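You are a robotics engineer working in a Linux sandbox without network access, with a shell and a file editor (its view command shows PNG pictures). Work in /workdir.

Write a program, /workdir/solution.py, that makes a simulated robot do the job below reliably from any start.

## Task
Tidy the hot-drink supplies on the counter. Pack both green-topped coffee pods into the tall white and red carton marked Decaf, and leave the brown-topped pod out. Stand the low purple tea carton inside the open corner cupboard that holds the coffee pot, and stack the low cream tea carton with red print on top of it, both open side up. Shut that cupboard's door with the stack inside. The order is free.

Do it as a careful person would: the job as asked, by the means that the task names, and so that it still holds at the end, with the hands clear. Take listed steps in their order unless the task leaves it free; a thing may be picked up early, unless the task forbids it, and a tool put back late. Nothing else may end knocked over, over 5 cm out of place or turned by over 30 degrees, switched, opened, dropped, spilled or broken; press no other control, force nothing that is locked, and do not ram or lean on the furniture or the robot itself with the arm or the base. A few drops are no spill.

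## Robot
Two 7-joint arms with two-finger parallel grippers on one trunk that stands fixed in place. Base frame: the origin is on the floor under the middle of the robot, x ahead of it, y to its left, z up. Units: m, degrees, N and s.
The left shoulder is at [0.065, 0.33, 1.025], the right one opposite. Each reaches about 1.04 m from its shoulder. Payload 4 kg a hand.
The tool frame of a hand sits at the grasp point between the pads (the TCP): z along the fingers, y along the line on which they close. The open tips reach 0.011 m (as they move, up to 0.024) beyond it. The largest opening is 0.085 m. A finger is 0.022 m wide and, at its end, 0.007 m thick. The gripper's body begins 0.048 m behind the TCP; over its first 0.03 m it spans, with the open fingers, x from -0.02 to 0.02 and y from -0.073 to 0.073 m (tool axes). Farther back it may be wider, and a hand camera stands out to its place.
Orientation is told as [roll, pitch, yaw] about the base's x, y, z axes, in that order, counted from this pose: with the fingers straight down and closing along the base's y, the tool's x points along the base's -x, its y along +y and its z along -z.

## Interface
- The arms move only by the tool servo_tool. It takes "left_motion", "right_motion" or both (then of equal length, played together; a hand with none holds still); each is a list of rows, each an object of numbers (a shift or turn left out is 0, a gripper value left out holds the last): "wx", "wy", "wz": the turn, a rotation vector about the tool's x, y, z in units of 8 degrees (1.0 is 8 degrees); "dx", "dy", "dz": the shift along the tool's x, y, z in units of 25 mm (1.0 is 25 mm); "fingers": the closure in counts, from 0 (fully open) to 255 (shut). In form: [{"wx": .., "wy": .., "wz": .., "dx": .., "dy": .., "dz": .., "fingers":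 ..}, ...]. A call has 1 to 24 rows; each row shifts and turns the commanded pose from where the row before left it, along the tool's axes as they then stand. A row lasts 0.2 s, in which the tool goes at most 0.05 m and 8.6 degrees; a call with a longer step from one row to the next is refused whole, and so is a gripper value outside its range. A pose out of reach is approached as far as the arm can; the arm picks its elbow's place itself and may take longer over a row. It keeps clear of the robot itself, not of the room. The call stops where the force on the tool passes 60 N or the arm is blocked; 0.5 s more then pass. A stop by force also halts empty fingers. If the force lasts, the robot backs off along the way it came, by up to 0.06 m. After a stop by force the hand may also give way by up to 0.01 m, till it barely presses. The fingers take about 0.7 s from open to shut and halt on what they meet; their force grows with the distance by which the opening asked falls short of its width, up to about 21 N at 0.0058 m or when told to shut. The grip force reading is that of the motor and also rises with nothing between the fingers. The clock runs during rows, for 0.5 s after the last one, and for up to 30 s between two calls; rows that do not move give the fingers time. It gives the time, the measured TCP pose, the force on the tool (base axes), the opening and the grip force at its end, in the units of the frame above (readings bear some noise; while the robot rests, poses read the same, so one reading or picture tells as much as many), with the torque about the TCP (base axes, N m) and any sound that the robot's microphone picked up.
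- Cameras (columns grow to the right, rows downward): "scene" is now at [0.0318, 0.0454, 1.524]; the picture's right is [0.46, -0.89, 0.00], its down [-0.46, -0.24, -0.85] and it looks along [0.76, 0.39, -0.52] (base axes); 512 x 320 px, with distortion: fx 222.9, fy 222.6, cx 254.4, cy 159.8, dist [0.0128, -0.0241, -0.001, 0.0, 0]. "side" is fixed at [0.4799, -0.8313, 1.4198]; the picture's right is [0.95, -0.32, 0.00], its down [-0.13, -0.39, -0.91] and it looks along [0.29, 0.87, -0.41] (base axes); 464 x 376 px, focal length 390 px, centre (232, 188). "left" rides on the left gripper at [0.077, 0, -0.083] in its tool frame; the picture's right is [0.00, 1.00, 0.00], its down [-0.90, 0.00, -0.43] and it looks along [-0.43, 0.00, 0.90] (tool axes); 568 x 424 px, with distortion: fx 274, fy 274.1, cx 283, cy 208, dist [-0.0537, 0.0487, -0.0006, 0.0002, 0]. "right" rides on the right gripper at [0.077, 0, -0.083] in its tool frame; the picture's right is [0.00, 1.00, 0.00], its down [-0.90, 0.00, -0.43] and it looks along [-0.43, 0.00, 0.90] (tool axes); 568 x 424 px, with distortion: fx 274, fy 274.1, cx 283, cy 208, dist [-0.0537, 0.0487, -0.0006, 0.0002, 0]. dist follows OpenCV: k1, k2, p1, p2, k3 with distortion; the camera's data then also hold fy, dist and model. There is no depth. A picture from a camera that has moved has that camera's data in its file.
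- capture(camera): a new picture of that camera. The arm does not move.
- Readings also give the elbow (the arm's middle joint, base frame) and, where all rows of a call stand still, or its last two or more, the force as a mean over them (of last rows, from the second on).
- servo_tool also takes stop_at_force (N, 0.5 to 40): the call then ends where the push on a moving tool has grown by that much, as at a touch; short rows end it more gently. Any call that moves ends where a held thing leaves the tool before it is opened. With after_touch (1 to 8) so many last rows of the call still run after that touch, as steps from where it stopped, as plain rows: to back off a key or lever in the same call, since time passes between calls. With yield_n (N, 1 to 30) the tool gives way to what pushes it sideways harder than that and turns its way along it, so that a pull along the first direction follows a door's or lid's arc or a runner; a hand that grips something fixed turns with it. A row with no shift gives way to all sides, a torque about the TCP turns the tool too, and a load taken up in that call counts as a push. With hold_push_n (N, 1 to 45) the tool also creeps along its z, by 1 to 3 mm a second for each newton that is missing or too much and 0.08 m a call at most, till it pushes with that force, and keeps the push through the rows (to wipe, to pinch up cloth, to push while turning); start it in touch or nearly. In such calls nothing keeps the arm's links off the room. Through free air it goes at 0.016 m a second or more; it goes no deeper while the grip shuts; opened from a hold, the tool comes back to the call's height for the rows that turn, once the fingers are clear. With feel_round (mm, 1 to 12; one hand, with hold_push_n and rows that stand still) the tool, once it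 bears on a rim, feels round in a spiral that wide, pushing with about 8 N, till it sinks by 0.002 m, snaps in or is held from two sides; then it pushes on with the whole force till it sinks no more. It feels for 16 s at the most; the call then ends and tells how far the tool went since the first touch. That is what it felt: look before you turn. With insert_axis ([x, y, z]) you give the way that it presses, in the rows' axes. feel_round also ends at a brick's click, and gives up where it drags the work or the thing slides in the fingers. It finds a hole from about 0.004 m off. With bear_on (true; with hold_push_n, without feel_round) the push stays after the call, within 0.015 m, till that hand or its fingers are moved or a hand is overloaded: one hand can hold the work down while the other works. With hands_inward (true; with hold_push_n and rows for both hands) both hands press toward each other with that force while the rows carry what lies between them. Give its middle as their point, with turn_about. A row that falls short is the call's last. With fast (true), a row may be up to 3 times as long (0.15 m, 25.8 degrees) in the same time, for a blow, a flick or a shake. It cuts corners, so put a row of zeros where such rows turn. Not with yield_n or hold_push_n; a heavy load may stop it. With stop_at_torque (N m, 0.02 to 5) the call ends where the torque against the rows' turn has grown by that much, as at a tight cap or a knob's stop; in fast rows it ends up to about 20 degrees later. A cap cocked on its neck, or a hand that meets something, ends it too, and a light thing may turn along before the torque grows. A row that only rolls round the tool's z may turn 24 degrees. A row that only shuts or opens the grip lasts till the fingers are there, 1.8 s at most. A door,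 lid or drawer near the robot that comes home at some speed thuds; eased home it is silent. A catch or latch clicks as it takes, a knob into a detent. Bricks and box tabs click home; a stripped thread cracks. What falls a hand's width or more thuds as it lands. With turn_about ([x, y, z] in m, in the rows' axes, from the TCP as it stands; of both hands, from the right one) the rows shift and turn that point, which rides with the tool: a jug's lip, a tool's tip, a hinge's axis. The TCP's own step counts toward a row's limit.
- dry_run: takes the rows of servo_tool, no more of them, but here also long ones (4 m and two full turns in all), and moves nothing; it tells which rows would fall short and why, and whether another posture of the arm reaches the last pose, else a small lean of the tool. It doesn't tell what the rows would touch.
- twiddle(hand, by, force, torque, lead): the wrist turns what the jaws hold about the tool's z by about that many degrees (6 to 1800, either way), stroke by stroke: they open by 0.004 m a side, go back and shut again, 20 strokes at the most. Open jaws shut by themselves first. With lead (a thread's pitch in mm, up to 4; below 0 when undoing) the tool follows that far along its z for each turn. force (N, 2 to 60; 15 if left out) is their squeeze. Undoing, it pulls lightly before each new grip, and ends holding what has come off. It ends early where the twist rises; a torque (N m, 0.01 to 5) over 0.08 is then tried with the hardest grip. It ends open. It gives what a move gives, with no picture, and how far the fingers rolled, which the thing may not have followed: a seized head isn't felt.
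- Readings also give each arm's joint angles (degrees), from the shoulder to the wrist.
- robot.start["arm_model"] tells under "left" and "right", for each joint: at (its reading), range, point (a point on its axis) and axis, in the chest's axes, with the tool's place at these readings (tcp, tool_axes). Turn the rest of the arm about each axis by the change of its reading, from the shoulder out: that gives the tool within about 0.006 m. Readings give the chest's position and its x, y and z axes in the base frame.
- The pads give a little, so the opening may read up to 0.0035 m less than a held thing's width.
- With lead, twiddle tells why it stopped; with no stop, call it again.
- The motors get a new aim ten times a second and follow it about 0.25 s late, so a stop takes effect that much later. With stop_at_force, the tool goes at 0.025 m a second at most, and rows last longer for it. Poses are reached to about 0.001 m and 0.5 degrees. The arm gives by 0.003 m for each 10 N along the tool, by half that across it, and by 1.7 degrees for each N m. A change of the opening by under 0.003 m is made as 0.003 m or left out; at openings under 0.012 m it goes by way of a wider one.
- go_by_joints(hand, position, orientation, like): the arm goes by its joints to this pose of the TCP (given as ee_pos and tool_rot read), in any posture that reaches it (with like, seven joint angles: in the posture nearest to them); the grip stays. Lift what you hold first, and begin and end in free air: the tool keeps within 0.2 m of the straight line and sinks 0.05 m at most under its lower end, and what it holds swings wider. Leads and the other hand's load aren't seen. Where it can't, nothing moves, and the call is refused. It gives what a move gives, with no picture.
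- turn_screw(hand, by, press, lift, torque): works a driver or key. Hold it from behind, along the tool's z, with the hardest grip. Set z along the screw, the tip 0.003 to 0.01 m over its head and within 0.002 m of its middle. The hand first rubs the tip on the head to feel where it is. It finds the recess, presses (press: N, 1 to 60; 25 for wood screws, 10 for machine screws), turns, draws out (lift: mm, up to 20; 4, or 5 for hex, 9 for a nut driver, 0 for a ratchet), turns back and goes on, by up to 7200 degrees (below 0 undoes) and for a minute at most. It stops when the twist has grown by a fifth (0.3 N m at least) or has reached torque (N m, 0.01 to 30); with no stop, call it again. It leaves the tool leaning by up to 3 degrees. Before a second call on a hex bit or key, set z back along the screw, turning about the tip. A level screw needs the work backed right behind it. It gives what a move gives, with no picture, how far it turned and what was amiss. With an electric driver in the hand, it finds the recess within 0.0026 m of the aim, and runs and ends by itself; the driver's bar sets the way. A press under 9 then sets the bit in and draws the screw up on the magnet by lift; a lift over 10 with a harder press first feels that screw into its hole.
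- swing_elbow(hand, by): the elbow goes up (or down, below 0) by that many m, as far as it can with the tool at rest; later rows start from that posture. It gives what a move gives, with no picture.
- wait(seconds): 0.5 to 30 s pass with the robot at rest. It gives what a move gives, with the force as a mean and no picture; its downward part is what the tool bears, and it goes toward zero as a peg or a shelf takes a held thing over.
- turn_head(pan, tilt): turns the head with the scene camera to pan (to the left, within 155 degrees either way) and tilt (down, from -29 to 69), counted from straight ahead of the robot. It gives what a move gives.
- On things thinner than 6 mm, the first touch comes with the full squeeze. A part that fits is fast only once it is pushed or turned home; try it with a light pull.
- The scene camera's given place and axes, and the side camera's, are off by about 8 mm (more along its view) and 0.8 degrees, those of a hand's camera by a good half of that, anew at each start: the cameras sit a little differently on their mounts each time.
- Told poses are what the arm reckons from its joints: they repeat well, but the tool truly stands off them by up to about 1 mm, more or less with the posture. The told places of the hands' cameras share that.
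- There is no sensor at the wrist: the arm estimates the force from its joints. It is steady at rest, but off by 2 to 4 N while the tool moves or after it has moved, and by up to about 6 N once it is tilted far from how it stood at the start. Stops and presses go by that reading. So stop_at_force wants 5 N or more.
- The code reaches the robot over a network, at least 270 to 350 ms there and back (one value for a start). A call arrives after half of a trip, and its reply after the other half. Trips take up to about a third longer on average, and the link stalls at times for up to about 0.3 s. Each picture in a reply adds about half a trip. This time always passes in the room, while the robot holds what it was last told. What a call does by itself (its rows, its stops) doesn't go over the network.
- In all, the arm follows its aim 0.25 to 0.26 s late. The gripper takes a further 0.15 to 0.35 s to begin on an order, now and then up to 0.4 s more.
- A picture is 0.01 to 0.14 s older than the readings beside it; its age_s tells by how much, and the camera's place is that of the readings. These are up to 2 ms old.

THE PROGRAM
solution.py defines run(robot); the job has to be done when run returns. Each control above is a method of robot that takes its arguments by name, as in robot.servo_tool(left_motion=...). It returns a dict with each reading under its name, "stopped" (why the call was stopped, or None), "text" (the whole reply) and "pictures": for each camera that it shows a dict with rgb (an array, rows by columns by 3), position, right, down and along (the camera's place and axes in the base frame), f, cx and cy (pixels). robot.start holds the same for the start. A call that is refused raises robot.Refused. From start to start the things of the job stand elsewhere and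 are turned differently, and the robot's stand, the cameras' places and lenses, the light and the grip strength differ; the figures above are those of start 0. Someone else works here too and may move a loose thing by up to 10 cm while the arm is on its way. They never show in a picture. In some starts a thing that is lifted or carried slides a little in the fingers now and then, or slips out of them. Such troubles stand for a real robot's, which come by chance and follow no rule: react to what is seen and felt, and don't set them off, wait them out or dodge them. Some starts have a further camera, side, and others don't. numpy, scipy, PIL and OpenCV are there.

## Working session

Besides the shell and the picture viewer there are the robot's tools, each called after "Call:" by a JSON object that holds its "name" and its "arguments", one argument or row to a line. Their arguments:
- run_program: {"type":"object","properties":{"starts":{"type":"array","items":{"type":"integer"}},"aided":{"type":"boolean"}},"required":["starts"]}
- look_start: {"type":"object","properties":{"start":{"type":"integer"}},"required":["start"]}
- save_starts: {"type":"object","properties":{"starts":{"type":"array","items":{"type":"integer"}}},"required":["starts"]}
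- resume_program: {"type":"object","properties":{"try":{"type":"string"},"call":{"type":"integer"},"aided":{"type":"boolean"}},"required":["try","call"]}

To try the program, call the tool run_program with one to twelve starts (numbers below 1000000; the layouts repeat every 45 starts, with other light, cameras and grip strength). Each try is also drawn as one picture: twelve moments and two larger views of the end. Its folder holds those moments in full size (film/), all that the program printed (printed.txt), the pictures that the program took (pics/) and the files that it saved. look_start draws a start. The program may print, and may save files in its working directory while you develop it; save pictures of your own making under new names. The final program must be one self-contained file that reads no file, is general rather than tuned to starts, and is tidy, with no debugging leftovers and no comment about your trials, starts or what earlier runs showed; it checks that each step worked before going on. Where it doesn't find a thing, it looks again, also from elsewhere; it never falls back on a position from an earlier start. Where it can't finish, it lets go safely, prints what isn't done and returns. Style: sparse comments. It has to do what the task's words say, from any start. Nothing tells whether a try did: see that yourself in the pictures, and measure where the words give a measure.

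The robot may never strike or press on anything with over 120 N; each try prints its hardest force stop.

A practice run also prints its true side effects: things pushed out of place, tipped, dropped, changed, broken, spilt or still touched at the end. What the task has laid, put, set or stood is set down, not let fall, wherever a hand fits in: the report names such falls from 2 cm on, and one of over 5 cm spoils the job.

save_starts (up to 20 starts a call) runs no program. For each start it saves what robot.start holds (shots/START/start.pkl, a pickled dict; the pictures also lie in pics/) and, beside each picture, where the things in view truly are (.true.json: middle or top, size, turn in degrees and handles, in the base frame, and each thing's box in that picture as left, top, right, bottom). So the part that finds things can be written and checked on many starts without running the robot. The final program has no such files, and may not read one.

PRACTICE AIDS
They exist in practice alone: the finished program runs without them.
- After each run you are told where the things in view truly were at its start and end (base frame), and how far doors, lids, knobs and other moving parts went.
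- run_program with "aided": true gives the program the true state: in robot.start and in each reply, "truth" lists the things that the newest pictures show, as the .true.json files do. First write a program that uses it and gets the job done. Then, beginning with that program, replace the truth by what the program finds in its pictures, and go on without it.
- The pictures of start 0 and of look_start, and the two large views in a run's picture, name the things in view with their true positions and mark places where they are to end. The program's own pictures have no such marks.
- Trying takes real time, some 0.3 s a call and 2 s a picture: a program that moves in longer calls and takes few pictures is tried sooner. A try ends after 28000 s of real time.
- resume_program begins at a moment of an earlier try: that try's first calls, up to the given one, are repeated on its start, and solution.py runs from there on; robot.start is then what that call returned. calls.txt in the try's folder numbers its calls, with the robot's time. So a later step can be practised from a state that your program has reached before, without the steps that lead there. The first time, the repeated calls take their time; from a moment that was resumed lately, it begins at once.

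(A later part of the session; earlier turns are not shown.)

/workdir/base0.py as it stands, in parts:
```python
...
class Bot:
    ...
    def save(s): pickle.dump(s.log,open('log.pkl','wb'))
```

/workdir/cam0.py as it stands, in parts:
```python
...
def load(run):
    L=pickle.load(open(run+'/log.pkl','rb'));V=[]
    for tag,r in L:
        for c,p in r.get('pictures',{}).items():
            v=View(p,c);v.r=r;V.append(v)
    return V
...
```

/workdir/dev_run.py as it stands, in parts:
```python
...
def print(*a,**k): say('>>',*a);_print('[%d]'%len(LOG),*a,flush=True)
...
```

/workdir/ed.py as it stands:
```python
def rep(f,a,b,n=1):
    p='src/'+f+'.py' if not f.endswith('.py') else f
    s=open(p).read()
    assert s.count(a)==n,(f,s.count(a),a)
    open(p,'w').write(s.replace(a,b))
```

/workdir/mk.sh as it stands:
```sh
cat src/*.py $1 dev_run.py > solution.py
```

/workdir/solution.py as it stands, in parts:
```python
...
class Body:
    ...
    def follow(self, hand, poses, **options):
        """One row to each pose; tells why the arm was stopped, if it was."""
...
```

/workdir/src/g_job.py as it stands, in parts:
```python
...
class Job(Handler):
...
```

```bash
cd /workdir; grep -n "" runs/036_start189/calls.txt | sed -n 50,72p | cut -d: -f2 | tr '\n' ';'; python -c "
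import pickle;print(list(pickle.load(open('runs/034_start185/state.pkl','rb'))))"; cat > res_extra.py <<'EOF'

_tidy0=Job.tidy
def _tidy1(s):
    s.packed=1;_tidy0(s)
Job.tidy=_tidy1
_run0=run
def run(robot):
    import json,pickle
    from PIL import Image
    def pic(n):
        d='/workdir/runs/036_start189/pics/'
        j=json.load(open(d+n+'.json'));j['rgb']=np.array(Image.open(d+n+'.png').convert('RGB'));return j
    st=dict(robot.start)
    if 'arm_model' not in st: st['arm_model']=pickle.load(open('/workdir/runs/033_start185/start.pkl','rb'))['arm_model']
    st['pictures']={c:pic('000_'+c) for c in('scene','left','right')}
    class W:
        start=st
        def __getattr__(s,n): return getattr(robot,n)
    _run0(W())
EOF
sh mk.sh res_extra.py
```

```text
50 147.0 s capture;51 148.7 s servo_tool;52 149.0 s capture;53 152.4 s servo_tool;54 152.7 s capture;55 154.5 s servo_tool;56 156.0 s servo_tool;57 157.8 s servo_tool;58 158.1 s capture;59 161.9 s servo_tool;60 163.6 s servo_tool;61 165.8 s servo_tool;62 167.4 s servo_tool;63 173.0 s servo_tool;64 177.8 s go_by_joints;65 178.2 s capture;66 183.0 s go_by_joints;67 183.4 s capture;68 192.1 s go_by_joints;69 196.7 s servo_tool;70 198.2 s servo_tool;71 198.5 s capture;72 201.5 s servo_tool;['stopped', 'text', 't', 'left_ee_pos', 'left_tool_rot', 'left_force', 'left_moment', 'left_opening', 'left_finger_force', 'left_joint angles', 'left_elbow', 'right_ee_pos', 'right_tool_rot', 'right_force', 'right_moment', 'right_opening', 'right_finger_force', 'right_joint angles', 'right_elbow', "right joints allow a turn about the tool's z of", 'chest position', 'chest axes', 'head pan, tilt', 'truth', 'arm_model']
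```

Call:
{"name": "resume_program", "arguments": {
  "try": "036_start189",
  "call": 63,
  "aided": true
}}

```text
start 189: the program ran to its end; ended at 980 s after 312 calls; force stops 0; side effects: none; picture: runs/037_start189/film.png
truly, at the start (base frame, m): decaf coffee pod middle [0.643, -0.217, 0.91], turned 37.0 degrees; coffee pod box middle [0.893, -0.331, 0.965], turned 86.0 degrees; decaf coffee pod middle [0.533, -0.284, 0.91], turned -28.0 degrees; tea box middle [0.868, -0.117, 0.929], turned -13.0 degrees; appliance garage top [0.757, 0.775, 0.91], turned -45.0 degrees; tea box middle [0.551, 0.186, 0.929], turned -172.0 degrees; appliance garage door middle [0.338, 0.635, 1.098], turned to 95.0 degrees (shut 0.0, open 95.0); microwave start button middle [0.325, 0.597, 1.385], slid to -0.0 (shut 0.0, open 0.002); microwave stop button middle [0.281, 0.597, 1.385], slid to -0.0 (shut 0.0, open 0.002)
truly, at the end (base frame, m): decaf coffee pod middle [0.886, -0.33, 0.913], turned 23.0 degrees; coffee pod box middle [0.891, -0.33, 0.965], turned 86.0 degrees; decaf coffee pod middle [0.9, -0.335, 0.953], turned 39.0 degrees; tea box middle [0.734, 0.678, 0.947], turned 57.0 degrees; appliance garage top [0.757, 0.775, 0.91], turned -45.0 degrees; tea box middle [0.733, 0.677, 1.028], turned -123.0 degrees; appliance garage door middle [0.616, 0.633, 1.098], turned to -0.0 degrees (shut 0.0, open 95.0); microwave start button middle [0.325, 0.597, 1.385], slid to -0.0 (shut 0.0, open 0.002); microwave stop button middle [0.281, 0.597, 1.385], slid to -0.0 (shut 0.0, open 0.002); microwave time dial middle [0.303, 0.588, 1.507], turned to 0.0 degrees (shut 0.0, open 330.0); microwave door middle [0.024, 0.613, 1.5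], turned to 0.0 degrees (shut 0.0, open 100.0)
truly, parts that move: appliance garage door turns from 0 (shut) to 95 (open) degrees: 95 at the start, -0 to 95 on the way, -0 at the end; microwave start button slides from 0 (shut) to 2 (open) mm: -0 at the start, -0 to -0 on the way, -0 at the end; microwave stop button slides from 0 (shut) to 2 (open) mm: -0 at the start, -0 to -0 on the way, -0 at the end; utensil cabinet top drawer slides from 0 (shut) to 390 (open) mm: 0 at the start, 0 to 0 on the way, 0 at the end; gas range front left knob turns from 0 (shut) to 160 (open) degrees: 0 at the start, 0 to 0 on the way, 0 at the end; microwave time dial turns from 0 (shut) to 330 (open) degrees: 0 at the start, 0 to 0 on the way, 0 at the end; microwave door turns from 0 (shut) to 100 (open) degrees: 0 at the start, 0 to 0 on the way, 0 at the end; corner cabinet drawer slides from 0 (shut) to 380 (open) mm: 0 at the start, 0 to 0 on the way, 0 at the end
[82] the left hand was stopped in row 5 (left hand): the held thing left the tool; the commanded pose is now the measured one
[119] the left arm was stopped in row 7 (left hand): the held thing left the tool; the commanded pose is now the measured one
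[154] the left hand was stopped in row 5 (left hand): the held thing left the tool; the commanded pose is now the measured one
[190] the left arm was stopped in row 5 (left hand): the held thing left the tool; the commanded pose is now the measured one
[226] the left arm was stopped in row 10 (left hand): the held thing left the tool; the commanded pose is now the measured one
[312] Done.
```

```bash
cd /workdir; cat src/*.py > solution.py; cp solution.py clean_v4.py; sed 's/ r[0-9]*\]/]/' runs/037_start189/log.txt | cut -c1-250 | head -30
```

```text
[16 t214] room e [ 2. -7.] -0.2
[23 t236] room e [2. 2.] 0.2
[23 t236] stock 9 views; decaf [ 0.43 -0.61  0.96] e[ 3 -3  0]-0; purple [ 0.4  -0.4   0.93] e[ 1 -2  0]-0; cream [ 0.09 -0.09  0.93] e[ 1 -1  0]0; brown [ 0.24 -0.68  0.91] e[ 1 -2  0]; green [ 0.29 -0.57  0.91] e[ 0 -2  0] tilt79
[23 t236] move green pod IntoDecaf right 48 0.078 0.50
[28 t273]    follow green m3.8 e[-1 -2  0] tilt79 
[30 t276]    follow green m2.6 e[-1 -2  0] tilt79 
[32 t280]    follow green m4.8 e[-1 -2  0] tilt79 
[36 t287]    squeeze 0.0419 18.1
[38 t288]    hold s0.23 e[1 2 0] tilt84 F18 slid 5 turned 9
[40 t294]    hold s0.21 e[-11   3   5] tilt84 F17 slid 13 turned 32
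[40 t294]    follow decaf m2.7 e[ 2 -2  0]-1 
[42 t298]    hold s0.22 e[-2  3 12] tilt84 F18 slid 10 turned 4
[44 t303]    descend None
[45 t303]    hold s0.29 e[-6  7 24] tilt84 F18 slid 22 turned 12
[49 t310]    follow decaf m3.5 e[ 2 -2  0]-1 
[49 t310] move purple carton OnShelf left 46 0.085 0.37
[54 t328]    follow purple m6.7 e[ 0 -1  0]-0 
[56 t330]    follow purple m5.3 e[ 0 -1  0]-0 
[58 t334]    follow purple m3.9 e[ 0 -1  0]-0 
[60 t337]    squeeze 0.064 13.2
[62 t340]    hold s0.48 e[ 0 -1 -4]-0 F13 slid 4 turned 1
[65 t350]    hold s0.34 e[ 2  1 -3]-0 F13 slid 7 turned 1
[67 t356]    hold s0.33 e[ 2  0 -3]-0 F13 slid 7 turned 1
[69 t361]    descend -6
[73 t368]    follow purple m6.8 e[ 1 -1  2]0 
[73 t368] move cream carton OnPurple left 39 0.085 0.50
[75 t374]    follow cream m6.7 e[ 1 -2  0]0 
[77 t376]    follow cream m7.9 e[ 1 -2  0]0 
[79 t380]    follow cream m4.2 e[ 1 -2  0]0 
[81 t384]    squeeze 0.0646 14.1
```

```bash
cd /workdir; grep -H "hold.* tilt\([6-9][0-9]\|1[0-9][0-9]\)" runs/0*/log.txt | sed 's/ r[0-9]*\]/]/;s/runs.//;s/.log.txt//' | cut -c1-120; echo; grep -H "stock.*tilt\([6-9][0-9]\|1[0-9][0-9]\)" runs/0*/log.txt | cut -d: -f1 | uniq -c
```

```text
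035_start230:[134 t386]    hold s0.29 e[ 0 -1  1] tilt180 F17 slid 1 turned 0
035_start230:[136 t390]    hold s0.27 e[-1 -1  0] tilt179 F18 slid 1 turned 0
035_start230:[138 t394]    hold s0.37 e[-1  0  0] tilt180 F18 slid 0 turned 0
035_start230:[141 t400]    hold s0.27 e[ 8  3 24] tilt179 F20 slid 23 turned 36
037_start189:[38 t288]    hold s0.23 e[1 2 0] tilt84 F18 slid 5 turned 9
037_start189:[40 t294]    hold s0.21 e[-11   3   5] tilt84 F17 slid 13 turned 32
037_start189:[42 t298]    hold s0.22 e[-2  3 12] tilt84 F18 slid 10 turned 4
037_start189:[45 t303]    hold s0.29 e[-6  7 24] tilt84 F18 slid 22 turned 12

      1 runs/035_start230/log.txt
      1 runs/037_start189/log.txt
```

```bash
cd /workdir; python - <<'EOF'
from ed import rep
rep('g_job','''        if score > 0.13:
            held.seen, pose''','''        # A toppled pod shows only its plain white cup, which is too bare to follow.
        if score > 0.13 and thing.upright:
            held.seen, pose''')
EOF
cat src/*.py > solution.py; cp solution.py clean_v4.py; python -c "import ast;ast.parse(open('solution.py').read())"; awk 'length>120' solution.py | wc -l; diff clean_v3.py solution.py
```

```text
0
927,928c927,928
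<         # Glare can bleach a thing, so a clear outline is enough where one was expected; nowhere else.
<         if expected and outline > SURE:
---
>         # Glare can bleach a thing and a toppled pod's lid lies in shade, so there a clear outline is enough.
>         if (expected or not thing.upright) and outline > SURE:
1764c1764,1765
<         if score > 0.13:
---
>         # A toppled pod shows only its plain white cup, which is too bare to follow.
>         if score > 0.13 and thing.upright:
```

Call:
{"name": "run_program", "arguments": {
  "starts": [192,193,194,195,196,197]
}}

```text
start 192: the program ran to its end; ended at 421 s after 179 calls; force stops 0; side effects: none; picture: runs/038_start192/film.png
truly, at the start (base frame, m): decaf coffee pod middle [0.653, -0.137, 0.91], turned 153.0 degrees; coffee pod box middle [0.855, -0.032, 0.965], turned 166.0 degrees; decaf coffee pod middle [0.574, -0.293, 0.91], turned 50.0 degrees; tea box middle [0.855, 0.137, 0.929], turned 86.0 degrees; appliance garage top [0.757, 0.774, 0.91], turned -45.0 degrees; tea box middle [0.684, 0.052, 0.929], turned -15.0 degrees; appliance garage door middle [0.338, 0.635, 1.098], turned to 95.0 degrees (shut 0.0, open 95.0); microwave stop button middle [0.282, 0.597, 1.385], slid to -0.0 (shut 0.0, open 0.002); microwave start button middle [0.326, 0.597, 1.385], slid to -0.0 (shut 0.0, open 0.002); microwave time dial middle [0.304, 0.588, 1.507], turned to 0.0 degrees (shut 0.0, open 330.0)
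truly, at the end (base frame, m): decaf coffee pod middle [0.843, -0.032, 0.913], turned 155.0 degrees; coffee pod box middle [0.855, -0.032, 0.965], turned 166.0 degrees; decaf coffee pod middle [0.847, -0.02, 0.953], turned 26.0 degrees; tea box middle [0.741, 0.679, 0.947], turned -137.0 degrees; appliance garage top [0.757, 0.774, 0.91], turned -45.0 degrees; tea box middle [0.741, 0.678, 1.028], turned 43.0 degrees; appliance garage door middle [0.616, 0.633, 1.098], turned to -0.0 degrees (shut 0.0, open 95.0); microwave start button middle [0.326, 0.597, 1.385], slid to -0.0 (shut 0.0, open 0.002); microwave stop button middle [0.282, 0.597, 1.385], slid to -0.0 (shut 0.0, open 0.002); microwave time dial middle [0.304, 0.588, 1.507], turned to 0.0 degrees (shut 0.0, open 330.0); microwave door middle [0.024, 0.613, 1.5], turned to 0.0 degrees (shut 0.0, open 100.0)
truly, parts that move: appliance garage door turns from 0 (shut) to 95 (open) degrees: 95 at the start, -0 to 95 on the way, -0 at the end; microwave stop button slides from 0 (shut) to 2 (open) mm: -0 at the start, -0 to -0 on the way, -0 at the end; microwave start button slides from 0 (shut) to 2 (open) mm: -0 at the start, -0 to -0 on the way, -0 at the end; microwave time dial turns from 0 (shut) to 330 (open) degrees: 0 at the start, 0 to 0 on the way, 0 at the end; utensil cabinet top drawer slides from 0 (shut) to 390 (open) mm: 0 at the start, 0 to 0 on the way, 0 at the end; microwave door turns from 0 (shut) to 100 (open) degrees: 0 at the start, 0 to 0 on the way, 0 at the end; gas range front left knob turns from 0 (shut) to 160 (open) degrees: 0 at the start, 0 to 0 on the way, 0 at the end; corner cabinet drawer slides from 0 (shut) to 380 (open) mm: 0 at the start, 0 to 0 on the way,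 0 at the end
Done.

start 193: the program ran to its end; ended at 419 s after 161 calls; force stops 0; side effects: none; picture: runs/038_start193/film.png
truly, at the start (base frame, m): decaf coffee pod middle [0.524, 0.209, 0.91], turned 20.0 degrees; coffee pod box middle [0.879, 0.019, 0.965], turned 76.0 degrees; decaf coffee pod middle [0.791, -0.153, 0.91], turned -150.0 degrees; tea box middle [0.673, 0.05, 0.929], turned 53.0 degrees; appliance garage top [0.757, 0.775, 0.91], turned -45.0 degrees; tea box middle [0.821, 0.159, 0.929], turned 123.0 degrees; appliance garage door middle [0.338, 0.635, 1.098], turned to 95.0 degrees (shut 0.0, open 95.0); microwave start button middle [0.325, 0.597, 1.385], slid to -0.0 (shut 0.0, open 0.002); microwave stop button middle [0.281, 0.597, 1.385], slid to -0.0 (shut 0.0, open 0.002); microwave time dial middle [0.303, 0.588, 1.507], turned to 0.0 degrees (shut 0.0, open 330.0)
truly, at the end (base frame, m): decaf coffee pod middle [0.874, 0.029, 0.952], turned -90.0 degrees; coffee pod box middle [0.879, 0.019, 0.965], turned 76.0 degrees; decaf coffee pod middle [0.868, 0.017, 0.913], turned -101.0 degrees; tea box middle [0.733, 0.68, 0.947], turned 57.0 degrees; appliance garage top [0.757, 0.775, 0.91], turned -45.0 degrees; tea box middle [0.734, 0.678, 1.028], turned -123.0 degrees; appliance garage door middle [0.616, 0.633, 1.098], turned to -0.0 degrees (shut 0.0, open 95.0); microwave start button middle [0.325, 0.597, 1.385], slid to -0.0 (shut 0.0, open 0.002); microwave stop button middle [0.281, 0.597, 1.385], slid to -0.0 (shut 0.0, open 0.002); microwave time dial middle [0.303, 0.588, 1.507], turned to 0.0 degrees (shut 0.0, open 330.0); microwave door middle [0.024, 0.613, 1.5], turned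 to 0.0 degrees (shut 0.0, open 100.0)
truly, parts that move: appliance garage door turns from 0 (shut) to 95 (open) degrees: 95 at the start, -0 to 95 on the way, -0 at the end; microwave start button slides from 0 (shut) to 2 (open) mm: -0 at the start, -0 to -0 on the way, -0 at the end; microwave stop button slides from 0 (shut) to 2 (open) mm: -0 at the start, -0 to -0 on the way, -0 at the end; microwave time dial turns from 0 (shut) to 330 (open) degrees: 0 at the start, 0 to 0 on the way, 0 at the end; utensil cabinet top drawer slides from 0 (shut) to 390 (open) mm: 0 at the start, 0 to 0 on the way, 0 at the end; microwave door turns from 0 (shut) to 100 (open) degrees: 0 at the start, 0 to 0 on the way, 0 at the end; gas range front left knob turns from 0 (shut) to 160 (open) degrees: 0 at the start, 0 to 0 on the way, 0 at the end; corner cabinet drawer slides from 0 (shut) to 380 (open) mm: 0 at the start, 0 to 0 on the way, 0 at the end
Done.

start 194: the program ran to its end; ended at 452 s after 179 calls; force stops 0; side effects: none; picture: runs/038_start194/film.png
truly, at the start (base frame, m): decaf coffee pod middle [0.559, 0.112, 0.91], turned 177.0 degrees; coffee pod box middle [0.784, -0.107, 0.965], turned 102.0 degrees; decaf coffee pod middle [0.571, -0.107, 0.91], turned -48.0 degrees; tea box middle [0.772, 0.225, 0.929], turned 86.0 degrees; appliance garage top [0.757, 0.775, 0.91], turned -45.0 degrees; tea box middle [0.9, 0.149, 0.929], turned 41.0 degrees; appliance garage door middle [0.338, 0.635, 1.098], turned to 95.0 degrees (shut 0.0, open 95.0); microwave start button middle [0.325, 0.597, 1.385], slid to -0.0 (shut 0.0, open 0.002); microwave stop button middle [0.281, 0.597, 1.385], slid to -0.0 (shut 0.0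, open 0.002); microwave time dial middle [0.303, 0.588, 1.507], turned to 0.0 degrees (shut 0.0, open 330.0)
truly, at the end (base frame, m): decaf coffee pod middle [0.787, -0.11, 0.952], turned 117.0 degrees; coffee pod box middle [0.785, -0.107, 0.965], turned 102.0 degrees; decaf coffee pod middle [0.775, -0.115, 0.913], turned 8.0 degrees; tea box middle [0.734, 0.678, 0.947], turned 45.0 degrees; appliance garage top [0.757, 0.775, 0.91], turned -45.0 degrees; tea box middle [0.734, 0.677, 1.028], turned 45.0 degrees; appliance garage door middle [0.616, 0.633, 1.098], turned to -0.0 degrees (shut 0.0, open 95.0); microwave start button middle [0.325, 0.597, 1.385], slid to -0.0 (shut 0.0, open 0.002); microwave stop button middle [0.281, 0.597, 1.385], slid to -0.0 (shut 0.0, open 0.002); microwave time dial middle [0.303, 0.588, 1.507], turned to 0.0 degrees (shut 0.0, open 330.0)
truly, parts that move: appliance garage door turns from 0 (shut) to 95 (open) degrees: 95 at the start, -0 to 95 on the way, -0 at the end; microwave start button slides from 0 (shut) to 2 (open) mm: -0 at the start, -0 to -0 on the way, -0 at the end; microwave stop button slides from 0 (shut) to 2 (open) mm: -0 at the start, -0 to -0 on the way, -0 at the end; microwave time dial turns from 0 (shut) to 330 (open) degrees: 0 at the start, 0 to 0 on the way, 0 at the end; utensil cabinet top drawer slides from 0 (shut) to 390 (open) mm: 0 at the start, 0 to 0 on the way, 0 at the end; microwave door turns from 0 (shut) to 100 (open) degrees: 0 at the start, 0 to 0 on the way, 0 at the end; gas range front left knob turns from 0 (shut) to 160 (open) degrees: 0 at the start, 0 to 0 on the way, 0 at the end; corner cabinet drawer slides from 0 (shut) to 380 (open) mm: 0 at the start, 0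 to 0 on the way, 0 at the end
Done.

start 195: the program ran to its end; ended at 409 s after 162 calls; force stops 0; side effects: none; picture: runs/038_start195/film.png
truly, at the start (base frame, m): decaf coffee pod middle [0.698, -0.01, 0.91], turned 66.0 degrees; coffee pod box middle [0.814, -0.192, 0.965], turned -115.0 degrees; decaf coffee pod middle [0.529, 0.095, 0.91], turned 176.0 degrees; tea box middle [0.784, 0.122, 0.929], turned -144.0 degrees; appliance garage top [0.757, 0.774, 0.91], turned -45.0 degrees; tea box middle [0.577, 0.209, 0.929], turned 160.0 degrees; appliance garage door middle [0.338, 0.635, 1.098], turned to 95.0 degrees (shut 0.0, open 95.0); microwave stop button middle [0.282, 0.597, 1.385], slid to -0.0 (shut 0.0, open 0.002)
truly, at the end (base frame, m): decaf coffee pod middle [0.807, -0.18, 0.913], turned -3.0 degrees; coffee pod box middle [0.814, -0.192, 0.965], turned -115.0 degrees; decaf coffee pod middle [0.823, -0.198, 0.953], turned 135.0 degrees; tea box middle [0.735, 0.679, 0.947], turned -122.0 degrees; appliance garage top [0.757, 0.774, 0.91], turned -45.0 degrees; tea box middle [0.734, 0.676, 1.028], turned -123.0 degrees; appliance garage door middle [0.616, 0.633, 1.098], turned to -0.0 degrees (shut 0.0, open 95.0); microwave stop button middle [0.282, 0.597, 1.385], slid to -0.0 (shut 0.0, open 0.002); microwave door middle [0.024, 0.613, 1.5], turned to 0.0 degrees (shut 0.0, open 100.0)
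truly, parts that move: appliance garage door turns from 0 (shut) to 95 (open) degrees: 95 at the start, -0 to 95 on the way, -0 at the end; microwave stop button slides from 0 (shut) to 2 (open) mm: -0 at the start, -0 to -0 on the way, -0 at the end; utensil cabinet top drawer slides from 0 (shut) to 390 (open) mm: 0 at the start, 0 to 0 on the way, 0 at the end; microwave door turns from 0 (shut) to 100 (open) degrees: 0 at the start, 0 to 0 on the way, 0 at the end; gas range front left knob turns from 0 (shut) to 160 (open) degrees: 0 at the start, 0 to 0 on the way, 0 at the end; utensil cabinet middle drawer slides from 0 (shut) to 390 (open) mm: 0 at the start, 0 to 0 on the way, 0 at the end; corner cabinet drawer slides from 0 (shut) to 380 (open) mm: 0 at the start, 0 to 0 on the way, 0 at the end
Done.

start 196: the program ran to its end; ended at 403 s after 161 calls; force stops 0; side effects: none; picture: runs/038_start196/film.png
truly, at the start (base frame, m): decaf coffee pod middle [0.629, -0.306, 0.91], turned 59.0 degrees; coffee pod box middle [0.905, -0.227, 0.965], turned 11.0 degrees; decaf coffee pod middle [0.699, -0.202, 0.91], turned 152.0 degrees; tea box middle [0.823, 0.166, 0.929], turned -24.0 degrees; appliance garage top [0.757, 0.774, 0.91], turned -45.0 degrees; tea box middle [0.569, 0.161, 0.929], turned 150.0 degrees; appliance garage door middle [0.338, 0.635, 1.098], turned to 95.0 degrees (shut 0.0, open 95.0); microwave stop button middle [0.282, 0.597, 1.385], slid to -0.0 (shut 0.0, open 0.002); microwave start button middle [0.326, 0.597, 1.385], slid to -0.0 (shut 0.0, open 0.002); microwave time dial middle [0.304, 0.588, 1.507], turned to 0.0 degrees (shut 0.0, open 330.0)
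truly, at the end (base frame, m): decaf coffee pod middle [0.898, -0.237, 0.953], turned 118.0 degrees; coffee pod box middle [0.905, -0.227, 0.965], turned 11.0 degrees; decaf coffee pod middle [0.898, -0.231, 0.913], turned -167.0 degrees; tea box middle [0.733, 0.676, 0.947], turned 44.0 degrees; appliance garage top [0.757, 0.774, 0.91], turned -45.0 degrees; tea box middle [0.733, 0.674, 1.028], turned -136.0 degrees; appliance garage door middle [0.616, 0.633, 1.098], turned to -0.0 degrees (shut 0.0, open 95.0); microwave start button middle [0.326, 0.597, 1.385], slid to -0.0 (shut 0.0, open 0.002); microwave stop button middle [0.282, 0.597, 1.385], slid to -0.0 (shut 0.0, open 0.002); microwave time dial middle [0.304, 0.588, 1.507], turned to 0.0 degrees (shut 0.0, open 330.0); microwave door middle [0.024, 0.613, 1.5], turned to 0.0 degrees (shut 0.0, open 100.0)
truly, parts that move: appliance garage door turns from 0 (shut) to 95 (open) degrees: 95 at the start, -0 to 95 on the way, -0 at the end; microwave stop button slides from 0 (shut) to 2 (open) mm: -0 at the start, -0 to -0 on the way, -0 at the end; microwave start button slides from 0 (shut) to 2 (open) mm: -0 at the start, -0 to -0 on the way, -0 at the end; microwave time dial turns from 0 (shut) to 330 (open) degrees: 0 at the start, 0 to 0 on the way, 0 at the end; corner cabinet drawer slides from 0 (shut) to 380 (open) mm: 0 at the start, 0 to 0 on the way, 0 at the end; utensil cabinet top drawer slides from 0 (shut) to 390 (open) mm: 0 at the start, 0 to 0 on the way, 0 at the end; microwave door turns from 0 (shut) to 100 (open) degrees: 0 at the start, 0 to 0 on the way, 0 at the end; gas range front left knob turns from 0 (shut) to 160 (open) degrees: 0 at the start, 0 to 0 on the way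, 0 at the end
Done.

start 197: the program ran to its end; ended at 502 s after 205 calls; force stops 0; side effects: none; picture: runs/038_start197/film.png
truly, at the start (base frame, m): decaf coffee pod middle [0.564, -0.215, 0.91], turned -89.0 degrees; coffee pod box middle [0.692, -0.041, 0.965], turned -150.0 degrees; decaf coffee pod middle [0.533, -0.284, 0.91], turned 25.0 degrees; tea box middle [0.906, 0.161, 0.929], turned 83.0 degrees; appliance garage top [0.757, 0.824, 0.91], turned -45.0 degrees; tea box middle [0.684, 0.166, 0.929], turned -96.0 degrees; appliance garage door middle [0.338, 0.685, 1.098], turned to 95.0 degrees (shut 0.0, open 95.0); microwave start button middle [0.326, 0.647, 1.385], slid to -0.0 (shut 0.0, open 0.002); microwave stop button middle [0.282, 0.647, 1.385], slid to -0.0 (shut 0.0, open 0.002); microwave time dial middle [0.304, 0.638, 1.507], turned to 0.0 degrees (shut 0.0, open 330.0)
truly, at the end (base frame, m): decaf coffee pod middle [0.692, -0.032, 0.913], turned -76.0 degrees; coffee pod box middle [0.692, -0.041, 0.965], turned -150.0 degrees; decaf coffee pod middle [0.699, -0.029, 0.953], turned 47.0 degrees; tea box middle [0.735, 0.728, 0.947], turned -147.0 degrees; appliance garage top [0.757, 0.824, 0.91], turned -45.0 degrees; tea box middle [0.734, 0.728, 1.028], turned -148.0 degrees; appliance garage door middle [0.616, 0.683, 1.098], turned to -0.0 degrees (shut 0.0, open 95.0); microwave start button middle [0.326, 0.647, 1.385], slid to -0.0 (shut 0.0, open 0.002); microwave stop button middle [0.282, 0.647, 1.385], slid to -0.0 (shut 0.0, open 0.002); microwave time dial middle [0.304, 0.638, 1.507], turned to 0.0 degrees (shut 0.0, open 330.0)
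truly, parts that move: appliance garage door turns from 0 (shut) to 95 (open) degrees: 95 at the start, -0 to 95 on the way, -0 at the end; microwave start button slides from 0 (shut) to 2 (open) mm: -0 at the start, -0 to -0 on the way, -0 at the end; microwave stop button slides from 0 (shut) to 2 (open) mm: -0 at the start, -0 to -0 on the way, -0 at the end; microwave time dial turns from 0 (shut) to 330 (open) degrees: 0 at the start, 0 to 0 on the way, 0 at the end; utensil cabinet top drawer slides from 0 (shut) to 390 (open) mm: 0 at the start, 0 to 0 on the way, 0 at the end; gas range front left knob turns from 0 (shut) to 160 (open) degrees: 0 at the start, 0 to 0 on the way, 0 at the end; corner cabinet drawer slides from 0 (shut) to 380 (open) mm: 0 at the start, 0 to 0 on the way, 0 at the end; microwave door turns from 0 (shut) to 100 (open) degrees: 0 at the start, 0 to 0 on the way, 0 at the end
Done.
```

```bash
cd /workdir; cmp solution.py clean_v4.py && echo unchanged
```

```text
unchanged
```

Call:
{"name": "run_program", "arguments": {
  "starts": [198,199,200,201,202,203]
}}

```text
start 198: the program ran to its end; ended at 734 s after 282 calls; force stops 0; side effects: none; picture: runs/039_start198/film.png
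truly, at the start (base frame, m): decaf coffee pod middle [0.572, -0.005, 0.91], turned -113.0 degrees; coffee pod box middle [0.824, -0.124, 0.965], turned 61.0 degrees; decaf coffee pod middle [0.692, -0.35, 0.91], turned 60.0 degrees; tea box middle [0.883, 0.136, 0.929], turned -142.0 degrees; appliance garage top [0.757, 0.774, 0.91], turned -45.0 degrees; tea box middle [0.69, 0.118, 0.929], turned 14.0 degrees; appliance garage door middle [0.338, 0.635, 1.098], turned to 95.0 degrees (shut 0.0, open 95.0); microwave stop button middle [0.282, 0.597, 1.385], slid to -0.0 (shut 0.0, open 0.002); microwave time dial middle [0.304, 0.588, 1.507], turned to 0.0 degrees (shut 0.0, open 330.0)
truly, at the end (base frame, m): decaf coffee pod middle [0.824, -0.127, 0.913], turned -153.0 degrees; coffee pod box middle [0.824, -0.124, 0.965], turned 61.0 degrees; decaf coffee pod middle [0.812, -0.129, 0.953], turned 144.0 degrees; tea box middle [0.734, 0.679, 0.947], turned -136.0 degrees; appliance garage top [0.757, 0.774, 0.91], turned -45.0 degrees; tea box middle [0.732, 0.678, 1.028], turned 44.0 degrees; appliance garage door middle [0.616, 0.633, 1.098], turned to -0.0 degrees (shut 0.0, open 95.0); microwave stop button middle [0.282, 0.597, 1.385], slid to -0.0 (shut 0.0, open 0.002); microwave time dial middle [0.304, 0.588, 1.507], turned to 0.0 degrees (shut 0.0, open 330.0); microwave door middle [0.024, 0.613, 1.5], turned to 0.0 degrees (shut 0.0, open 100.0)
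truly, parts that move: appliance garage door turns from 0 (shut) to 95 (open) degrees: 95 at the start, -0 to 95 on the way, -0 at the end; microwave stop button slides from 0 (shut) to 2 (open) mm: -0 at the start, -0 to -0 on the way, -0 at the end; microwave time dial turns from 0 (shut) to 330 (open) degrees: 0 at the start, 0 to 0 on the way, 0 at the end; utensil cabinet top drawer slides from 0 (shut) to 390 (open) mm: 0 at the start, 0 to 0 on the way, 0 at the end; microwave door turns from 0 (shut) to 100 (open) degrees: 0 at the start, 0 to 0 on the way, 0 at the end; gas range front left knob turns from 0 (shut) to 160 (open) degrees: 0 at the start, 0 to 0 on the way, 0 at the end; corner cabinet drawer slides from 0 (shut) to 380 (open) mm: 0 at the start, 0 to 0 on the way, 0 at the end; utensil cabinet middle drawer slides from 0 (shut) to 390 (open) mm: 0 at the start, 0 to 0 on the way, 0 at the end
the left arm was stopped in row 6 (left hand): the held thing left the tool; the commanded pose is now the measured one
the left hand was stopped in row 5 (left hand): the held thing left the tool; the commanded pose is now the measured one
the left arm was stopped in row 18 (left hand): the held thing left the tool; the commanded pose is now the measured one
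Done.

start 199: the program ran to its end; ended at 473 s after 177 calls; force stops 0; side effects: none; picture: runs/039_start199/film.png
truly, at the start (base frame, m): decaf coffee pod middle [0.672, 0.093, 0.91], turned -41.0 degrees; coffee pod box middle [0.962, 0.078, 0.965], turned 63.0 degrees; decaf coffee pod middle [0.732, 0.186, 0.91], turned -148.0 degrees; tea box middle [0.897, 0.26, 0.929], turned -7.0 degrees; appliance garage top [0.807, 0.824, 0.91], turned -45.0 degrees; tea box middle [0.593, 0.226, 0.929], turned 166.0 degrees; appliance garage door middle [0.388, 0.685, 1.098], turned to 95.0 degrees (shut 0.0, open 95.0); microwave stop button middle [0.332, 0.647, 1.385], slid to -0.0 (shut 0.0, open 0.002); microwave start button middle [0.376, 0.647, 1.385], slid to -0.0 (shut 0.0, open 0.002); microwave time dial middle [0.354, 0.638, 1.507], turned to 0.0 degrees (shut 0.0, open 330.0)
truly, at the end (base frame, m): decaf coffee pod middle [0.957, 0.084, 0.913], turned -78.0 degrees; coffee pod box middle [0.962, 0.078, 0.965], turned 63.0 degrees; decaf coffee pod middle [0.949, 0.067, 0.953], turned 103.0 degrees; tea box middle [0.783, 0.73, 0.947], turned 33.0 degrees; appliance garage top [0.807, 0.824, 0.91], turned -45.0 degrees; tea box middle [0.782, 0.729, 1.028], turned -147.0 degrees; appliance garage door middle [0.666, 0.683, 1.098], turned to -0.0 degrees (shut 0.0, open 95.0); microwave stop button middle [0.332, 0.647, 1.385], slid to -0.0 (shut 0.0, open 0.002); microwave start button middle [0.376, 0.647, 1.385], slid to -0.0 (shut 0.0, open 0.002); microwave time dial middle [0.354, 0.638, 1.507], turned to 0.0 degrees (shut 0.0, open 330.0)
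truly, parts that move: appliance garage door turns from 0 (shut) to 95 (open) degrees: 95 at the start, -0 to 95 on the way, -0 at the end; microwave stop button slides from 0 (shut) to 2 (open) mm: -0 at the start, -0 to -0 on the way, -0 at the end; microwave start button slides from 0 (shut) to 2 (open) mm: -0 at the start, -0 to -0 on the way, -0 at the end; microwave time dial turns from 0 (shut) to 330 (open) degrees: 0 at the start, 0 to 0 on the way, 0 at the end; spice cabinet door turns from 0 (shut) to 78 (open) degrees: 0 at the start, 0 to 0 on the way, 0 at the end; utensil cabinet top drawer slides from 0 (shut) to 390 (open) mm: 0 at the start, 0 to 0 on the way, 0 at the end; gas range front left knob turns from 0 (shut) to 160 (open) degrees: 0 at the start, 0 to 0 on the way, 0 at the end; corner cabinet drawer slides from 0 (shut) to 380 (open) mm: 0 at the start, 0 to 0 on the way, 0 at the end
Done.

start 200: the program ran to its end; ended at 417 s after 157 calls; force stops 0; side effects: none; picture: runs/039_start200/film.png
truly, at the start (base frame, m): decaf coffee pod middle [0.575, -0.173, 0.91], turned -161.0 degrees; coffee pod box middle [0.815, -0.139, 0.965], turned -115.0 degrees; decaf coffee pod middle [0.688, -0.082, 0.91], turned -63.0 degrees; tea box middle [0.944, 0.189, 0.929], turned -173.0 degrees; appliance garage top [0.807, 0.775, 0.91], turned -45.0 degrees; tea box middle [0.707, 0.0, 0.929], turned 178.0 degrees; appliance garage door middle [0.388, 0.635, 1.098], turned to 95.0 degrees (shut 0.0, open 95.0); microwave stop button middle [0.331, 0.597, 1.385], slid to -0.0 (shut 0.0, open 0.002); microwave start button middle [0.375, 0.597, 1.385], slid to -0.0 (shut 0.0, open 0.002); microwave time dial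 middle [0.353, 0.588, 1.507], turned to 0.0 degrees (shut 0.0, open 330.0)
truly, at the end (base frame, m): decaf coffee pod middle [0.807, -0.133, 0.913], turned -153.0 degrees; coffee pod box middle [0.815, -0.139, 0.965], turned -115.0 degrees; decaf coffee pod middle [0.828, -0.133, 0.953], turned -83.0 degrees; tea box middle [0.786, 0.675, 0.947], turned -136.0 degrees; appliance garage top [0.807, 0.775, 0.91], turned -45.0 degrees; tea box middle [0.784, 0.675, 1.028], turned -136.0 degrees; appliance garage door middle [0.666, 0.633, 1.098], turned to -0.0 degrees (shut 0.0, open 95.0); microwave stop button middle [0.331, 0.597, 1.385], slid to -0.0 (shut 0.0, open 0.002); microwave start button middle [0.375, 0.597, 1.385], slid to -0.0 (shut 0.0, open 0.002); microwave time dial middle [0.353, 0.588, 1.507], turned to 0.0 degrees (shut 0.0, open 330.0); microwave door middle [0.074, 0.613, 1.5], turned to 0.0 degrees (shut 0.0, open 100.0)
truly, parts that move: appliance garage door turns from 0 (shut) to 95 (open) degrees: 95 at the start, -0 to 95 on the way, -0 at the end; microwave stop button slides from 0 (shut) to 2 (open) mm: -0 at the start, -0 to -0 on the way, -0 at the end; microwave start button slides from 0 (shut) to 2 (open) mm: -0 at the start, -0 to -0 on the way, -0 at the end; microwave time dial turns from 0 (shut) to 330 (open) degrees: 0 at the start, 0 to 0 on the way, 0 at the end; corner cabinet drawer slides from 0 (shut) to 380 (open) mm: 0 at the start, 0 to 0 on the way, 0 at the end; utensil cabinet top drawer slides from 0 (shut) to 390 (open) mm: 0 at the start, 0 to 0 on the way, 0 at the end; microwave door turns from 0 (shut) to 100 (open) degrees: 0 at the start, 0 to 0 on the way, 0 at the end; gas range front left knob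 turns from 0 (shut) to 160 (open) degrees: 0 at the start, 0 to 0 on the way, 0 at the end
Done.

start 201: the program ran to its end; ended at 411 s after 157 calls; force stops 0; side effects: none; picture: runs/039_start201/film.png
truly, at the start (base frame, m): decaf coffee pod middle [0.579, 0.172, 0.91], turned -145.0 degrees; coffee pod box middle [0.885, 0.064, 0.965], turned 149.0 degrees; decaf coffee pod middle [0.62, 0.094, 0.91], turned 167.0 degrees; tea box middle [0.853, 0.277, 0.929], turned -169.0 degrees; appliance garage top [0.807, 0.824, 0.91], turned -45.0 degrees; tea box middle [0.648, 0.268, 0.929], turned 173.0 degrees; appliance garage door middle [0.388, 0.685, 1.098], turned to 95.0 degrees (shut 0.0, open 95.0); microwave stop button middle [0.332, 0.647, 1.385], slid to -0.0 (shut 0.0, open 0.002); microwave start button middle [0.376, 0.647, 1.385], slid to -0.0 (shut 0.0, open 0.002); microwave time dial middle [0.354, 0.638, 1.507], turned to 0.0 degrees (shut 0.0, open 330.0); microwave door middle [0.074, 0.663, 1.5], turned to 0.0 degrees (shut 0.0, open 100.0)
truly, at the end (base frame, m): decaf coffee pod middle [0.891, 0.067, 0.952], turned 120.0 degrees; coffee pod box middle [0.886, 0.064, 0.965], turned 149.0 degrees; decaf coffee pod middle [0.881, 0.065, 0.913], turned 143.0 degrees; tea box middle [0.786, 0.73, 0.947], turned -135.0 degrees; appliance garage top [0.807, 0.824, 0.91], turned -45.0 degrees; tea box middle [0.788, 0.731, 1.028], turned -135.0 degrees; appliance garage door middle [0.666, 0.683, 1.098], turned to -0.0 degrees (shut 0.0, open 95.0); microwave stop button middle [0.332, 0.647, 1.385], slid to -0.0 (shut 0.0, open 0.002); microwave start button middle [0.376, 0.647, 1.385], slid to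 -0.0 (shut 0.0, open 0.002); microwave time dial middle [0.354, 0.638, 1.507], turned to 0.0 degrees (shut 0.0, open 330.0)
truly, parts that move: appliance garage door turns from 0 (shut) to 95 (open) degrees: 95 at the start, -0 to 95 on the way, -0 at the end; microwave stop button slides from 0 (shut) to 2 (open) mm: -0 at the start, -0 to -0 on the way, -0 at the end; microwave start button slides from 0 (shut) to 2 (open) mm: -0 at the start, -0 to -0 on the way, -0 at the end; microwave time dial turns from 0 (shut) to 330 (open) degrees: 0 at the start, 0 to 0 on the way, 0 at the end; microwave door turns from 0 (shut) to 100 (open) degrees: 0 at the start, 0 to 0 on the way, 0 at the end; spice cabinet door turns from 0 (shut) to 78 (open) degrees: 0 at the start, 0 to 0 on the way, 0 at the end; utensil cabinet top drawer slides from 0 (shut) to 390 (open) mm: 0 at the start, 0 to 0 on the way, 0 at the end; gas range front left knob turns from 0 (shut) to 160 (open) degrees: 0 at the start, 0 to 0 on the way, 0 at the end
Done.

start 202: the program ran to its end; ended at 510 s after 192 calls; force stops 0; side effects: none; picture: runs/039_start202/film.png
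truly, at the start (base frame, m): decaf coffee pod middle [0.688, -0.044, 0.91], turned 135.0 degrees; coffee pod box middle [0.873, -0.131, 0.965], turned 60.0 degrees; decaf coffee pod middle [0.52, -0.117, 0.91], turned 22.0 degrees; tea box middle [0.886, 0.047, 0.929], turned -19.0 degrees; appliance garage top [0.757, 0.824, 0.91], turned -45.0 degrees; tea box middle [0.634, 0.125, 0.929], turned -139.0 degrees; appliance garage door middle [0.338, 0.685, 1.098], turned to 95.0 degrees (shut 0.0, open 95.0); microwave stop button middle [0.282, 0.647, 1.385], slid to -0.0 (shut 0.0, open 0.002); microwave start button middle [0.326, 0.647, 1.385], slid to -0.0 (shut 0.0, open 0.002)
truly, at the end (base frame, m): decaf coffee pod middle [0.874, -0.131, 0.913], turned 117.0 degrees; coffee pod box middle [0.873, -0.131, 0.965], turned 60.0 degrees; decaf coffee pod middle [0.882, -0.145, 0.953], turned -6.0 degrees; tea box middle [0.73, 0.724, 0.947], turned 45.0 degrees; appliance garage top [0.757, 0.824, 0.91], turned -45.0 degrees; tea box middle [0.728, 0.72, 1.028], turned -135.0 degrees; appliance garage door middle [0.616, 0.683, 1.098], turned to -0.0 degrees (shut 0.0, open 95.0); microwave start button middle [0.326, 0.647, 1.385], slid to -0.0 (shut 0.0, open 0.002); microwave stop button middle [0.282, 0.647, 1.385], slid to -0.0 (shut 0.0, open 0.002)
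truly, parts that move: appliance garage door turns from 0 (shut) to 95 (open) degrees: 95 at the start, -0 to 95 on the way, -0 at the end; microwave stop button slides from 0 (shut) to 2 (open) mm: -0 at the start, -0 to -0 on the way, -0 at the end; microwave start button slides from 0 (shut) to 2 (open) mm: -0 at the start, -0 to -0 on the way, -0 at the end; utensil cabinet top drawer slides from 0 (shut) to 390 (open) mm: 0 at the start, 0 to 0 on the way, 0 at the end; gas range front left knob turns from 0 (shut) to 160 (open) degrees: 0 at the start, 0 to 0 on the way, 0 at the end; corner cabinet drawer slides from 0 (shut) to 380 (open) mm: 0 at the start, 0 to 0 on the way, 0 at the end; utensil cabinet middle drawer slides from 0 (shut) to 390 (open) mm: 0 at the start, 0 to 0 on the way, 0 at the end; microwave door turns from 0 (shut) to 100 (open) degrees: 0 at the start, 0 to 0 on the way, 0 at the end
the left arm was stopped in row 6 (left hand): the held thing left the tool; the commanded pose is now the measured one
Done.

start 203: the program ran to its end; ended at 610 s after 248 calls; force stops 0; side effects: none; picture: runs/039_start203/film.png
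truly, at the start (base frame, m): decaf coffee pod middle [0.644, -0.039, 0.91], turned -43.0 degrees; coffee pod box middle [0.776, 0.023, 0.965], turned -142.0 degrees; decaf coffee pod middle [0.788, -0.1, 0.91], turned 35.0 degrees; tea box middle [0.878, 0.194, 0.929], turned 40.0 degrees; tea box middle [0.696, 0.189, 0.929], turned 81.0 degrees; appliance garage door middle [0.338, 0.635, 1.098], turned to 95.0 degrees (shut 0.0, open 95.0)
truly, at the end (base frame, m): decaf coffee pod middle [0.76, 0.026, 0.914], turned -30.0 degrees; coffee pod box middle [0.776, 0.023, 0.965], turned -142.0 degrees; decaf coffee pod middle [0.771, 0.011, 0.953], turned 167.0 degrees; tea box middle [0.734, 0.677, 0.947], turned 46.0 degrees; tea box middle [0.737, 0.679, 1.028], turned 46.0 degrees; appliance garage door middle [0.616, 0.633, 1.098], turned to -0.0 degrees (shut 0.0, open 95.0)
truly, parts that move: appliance garage door turns from 0 (shut) to 95 (open) degrees: 95 at the start, -0 to 95 on the way, -0 at the end; utensil cabinet top drawer slides from 0 (shut) to 390 (open) mm: 0 at the start, 0 to 0 on the way, 0 at the end; gas range front left knob turns from 0 (shut) to 160 (open) degrees: 0 at the start, 0 to 0 on the way, 0 at the end; corner cabinet drawer slides from 0 (shut) to 380 (open) mm: 0 at the start, 0 to 0 on the way, 0 at the end; utensil cabinet middle drawer slides from 0 (shut) to 390 (open) mm: 0 at the start, 0 to 0 on the way, 0 at the end
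the left arm was stopped in row 15 (left hand): the held thing left the tool; the commanded pose is now the measured one
Done.
```

```bash
cd /workdir; python - <<'EOF'
from PIL import Image
import glob,cv2,numpy as np
tiles=[]
for r in sorted(glob.glob('runs/038_start*')+glob.glob('runs/039_start*')):
    P=sorted(glob.glob(r+'/pics/*.png'));im=np.array(Image.open(P[-2]).convert('RGB'))[20:290,110:460]
    im=cv2.resize(im,(280,216));cv2.putText(im,r[-3:],(3,18),0,0.6,(255,255,0),2);tiles.append(im)
Image.fromarray(np.vstack([np.hstack(tiles[k:k+4]) for k in range(0,12,4)])).save('v/stacks.png')
EOF
```

```text
(no output)
```

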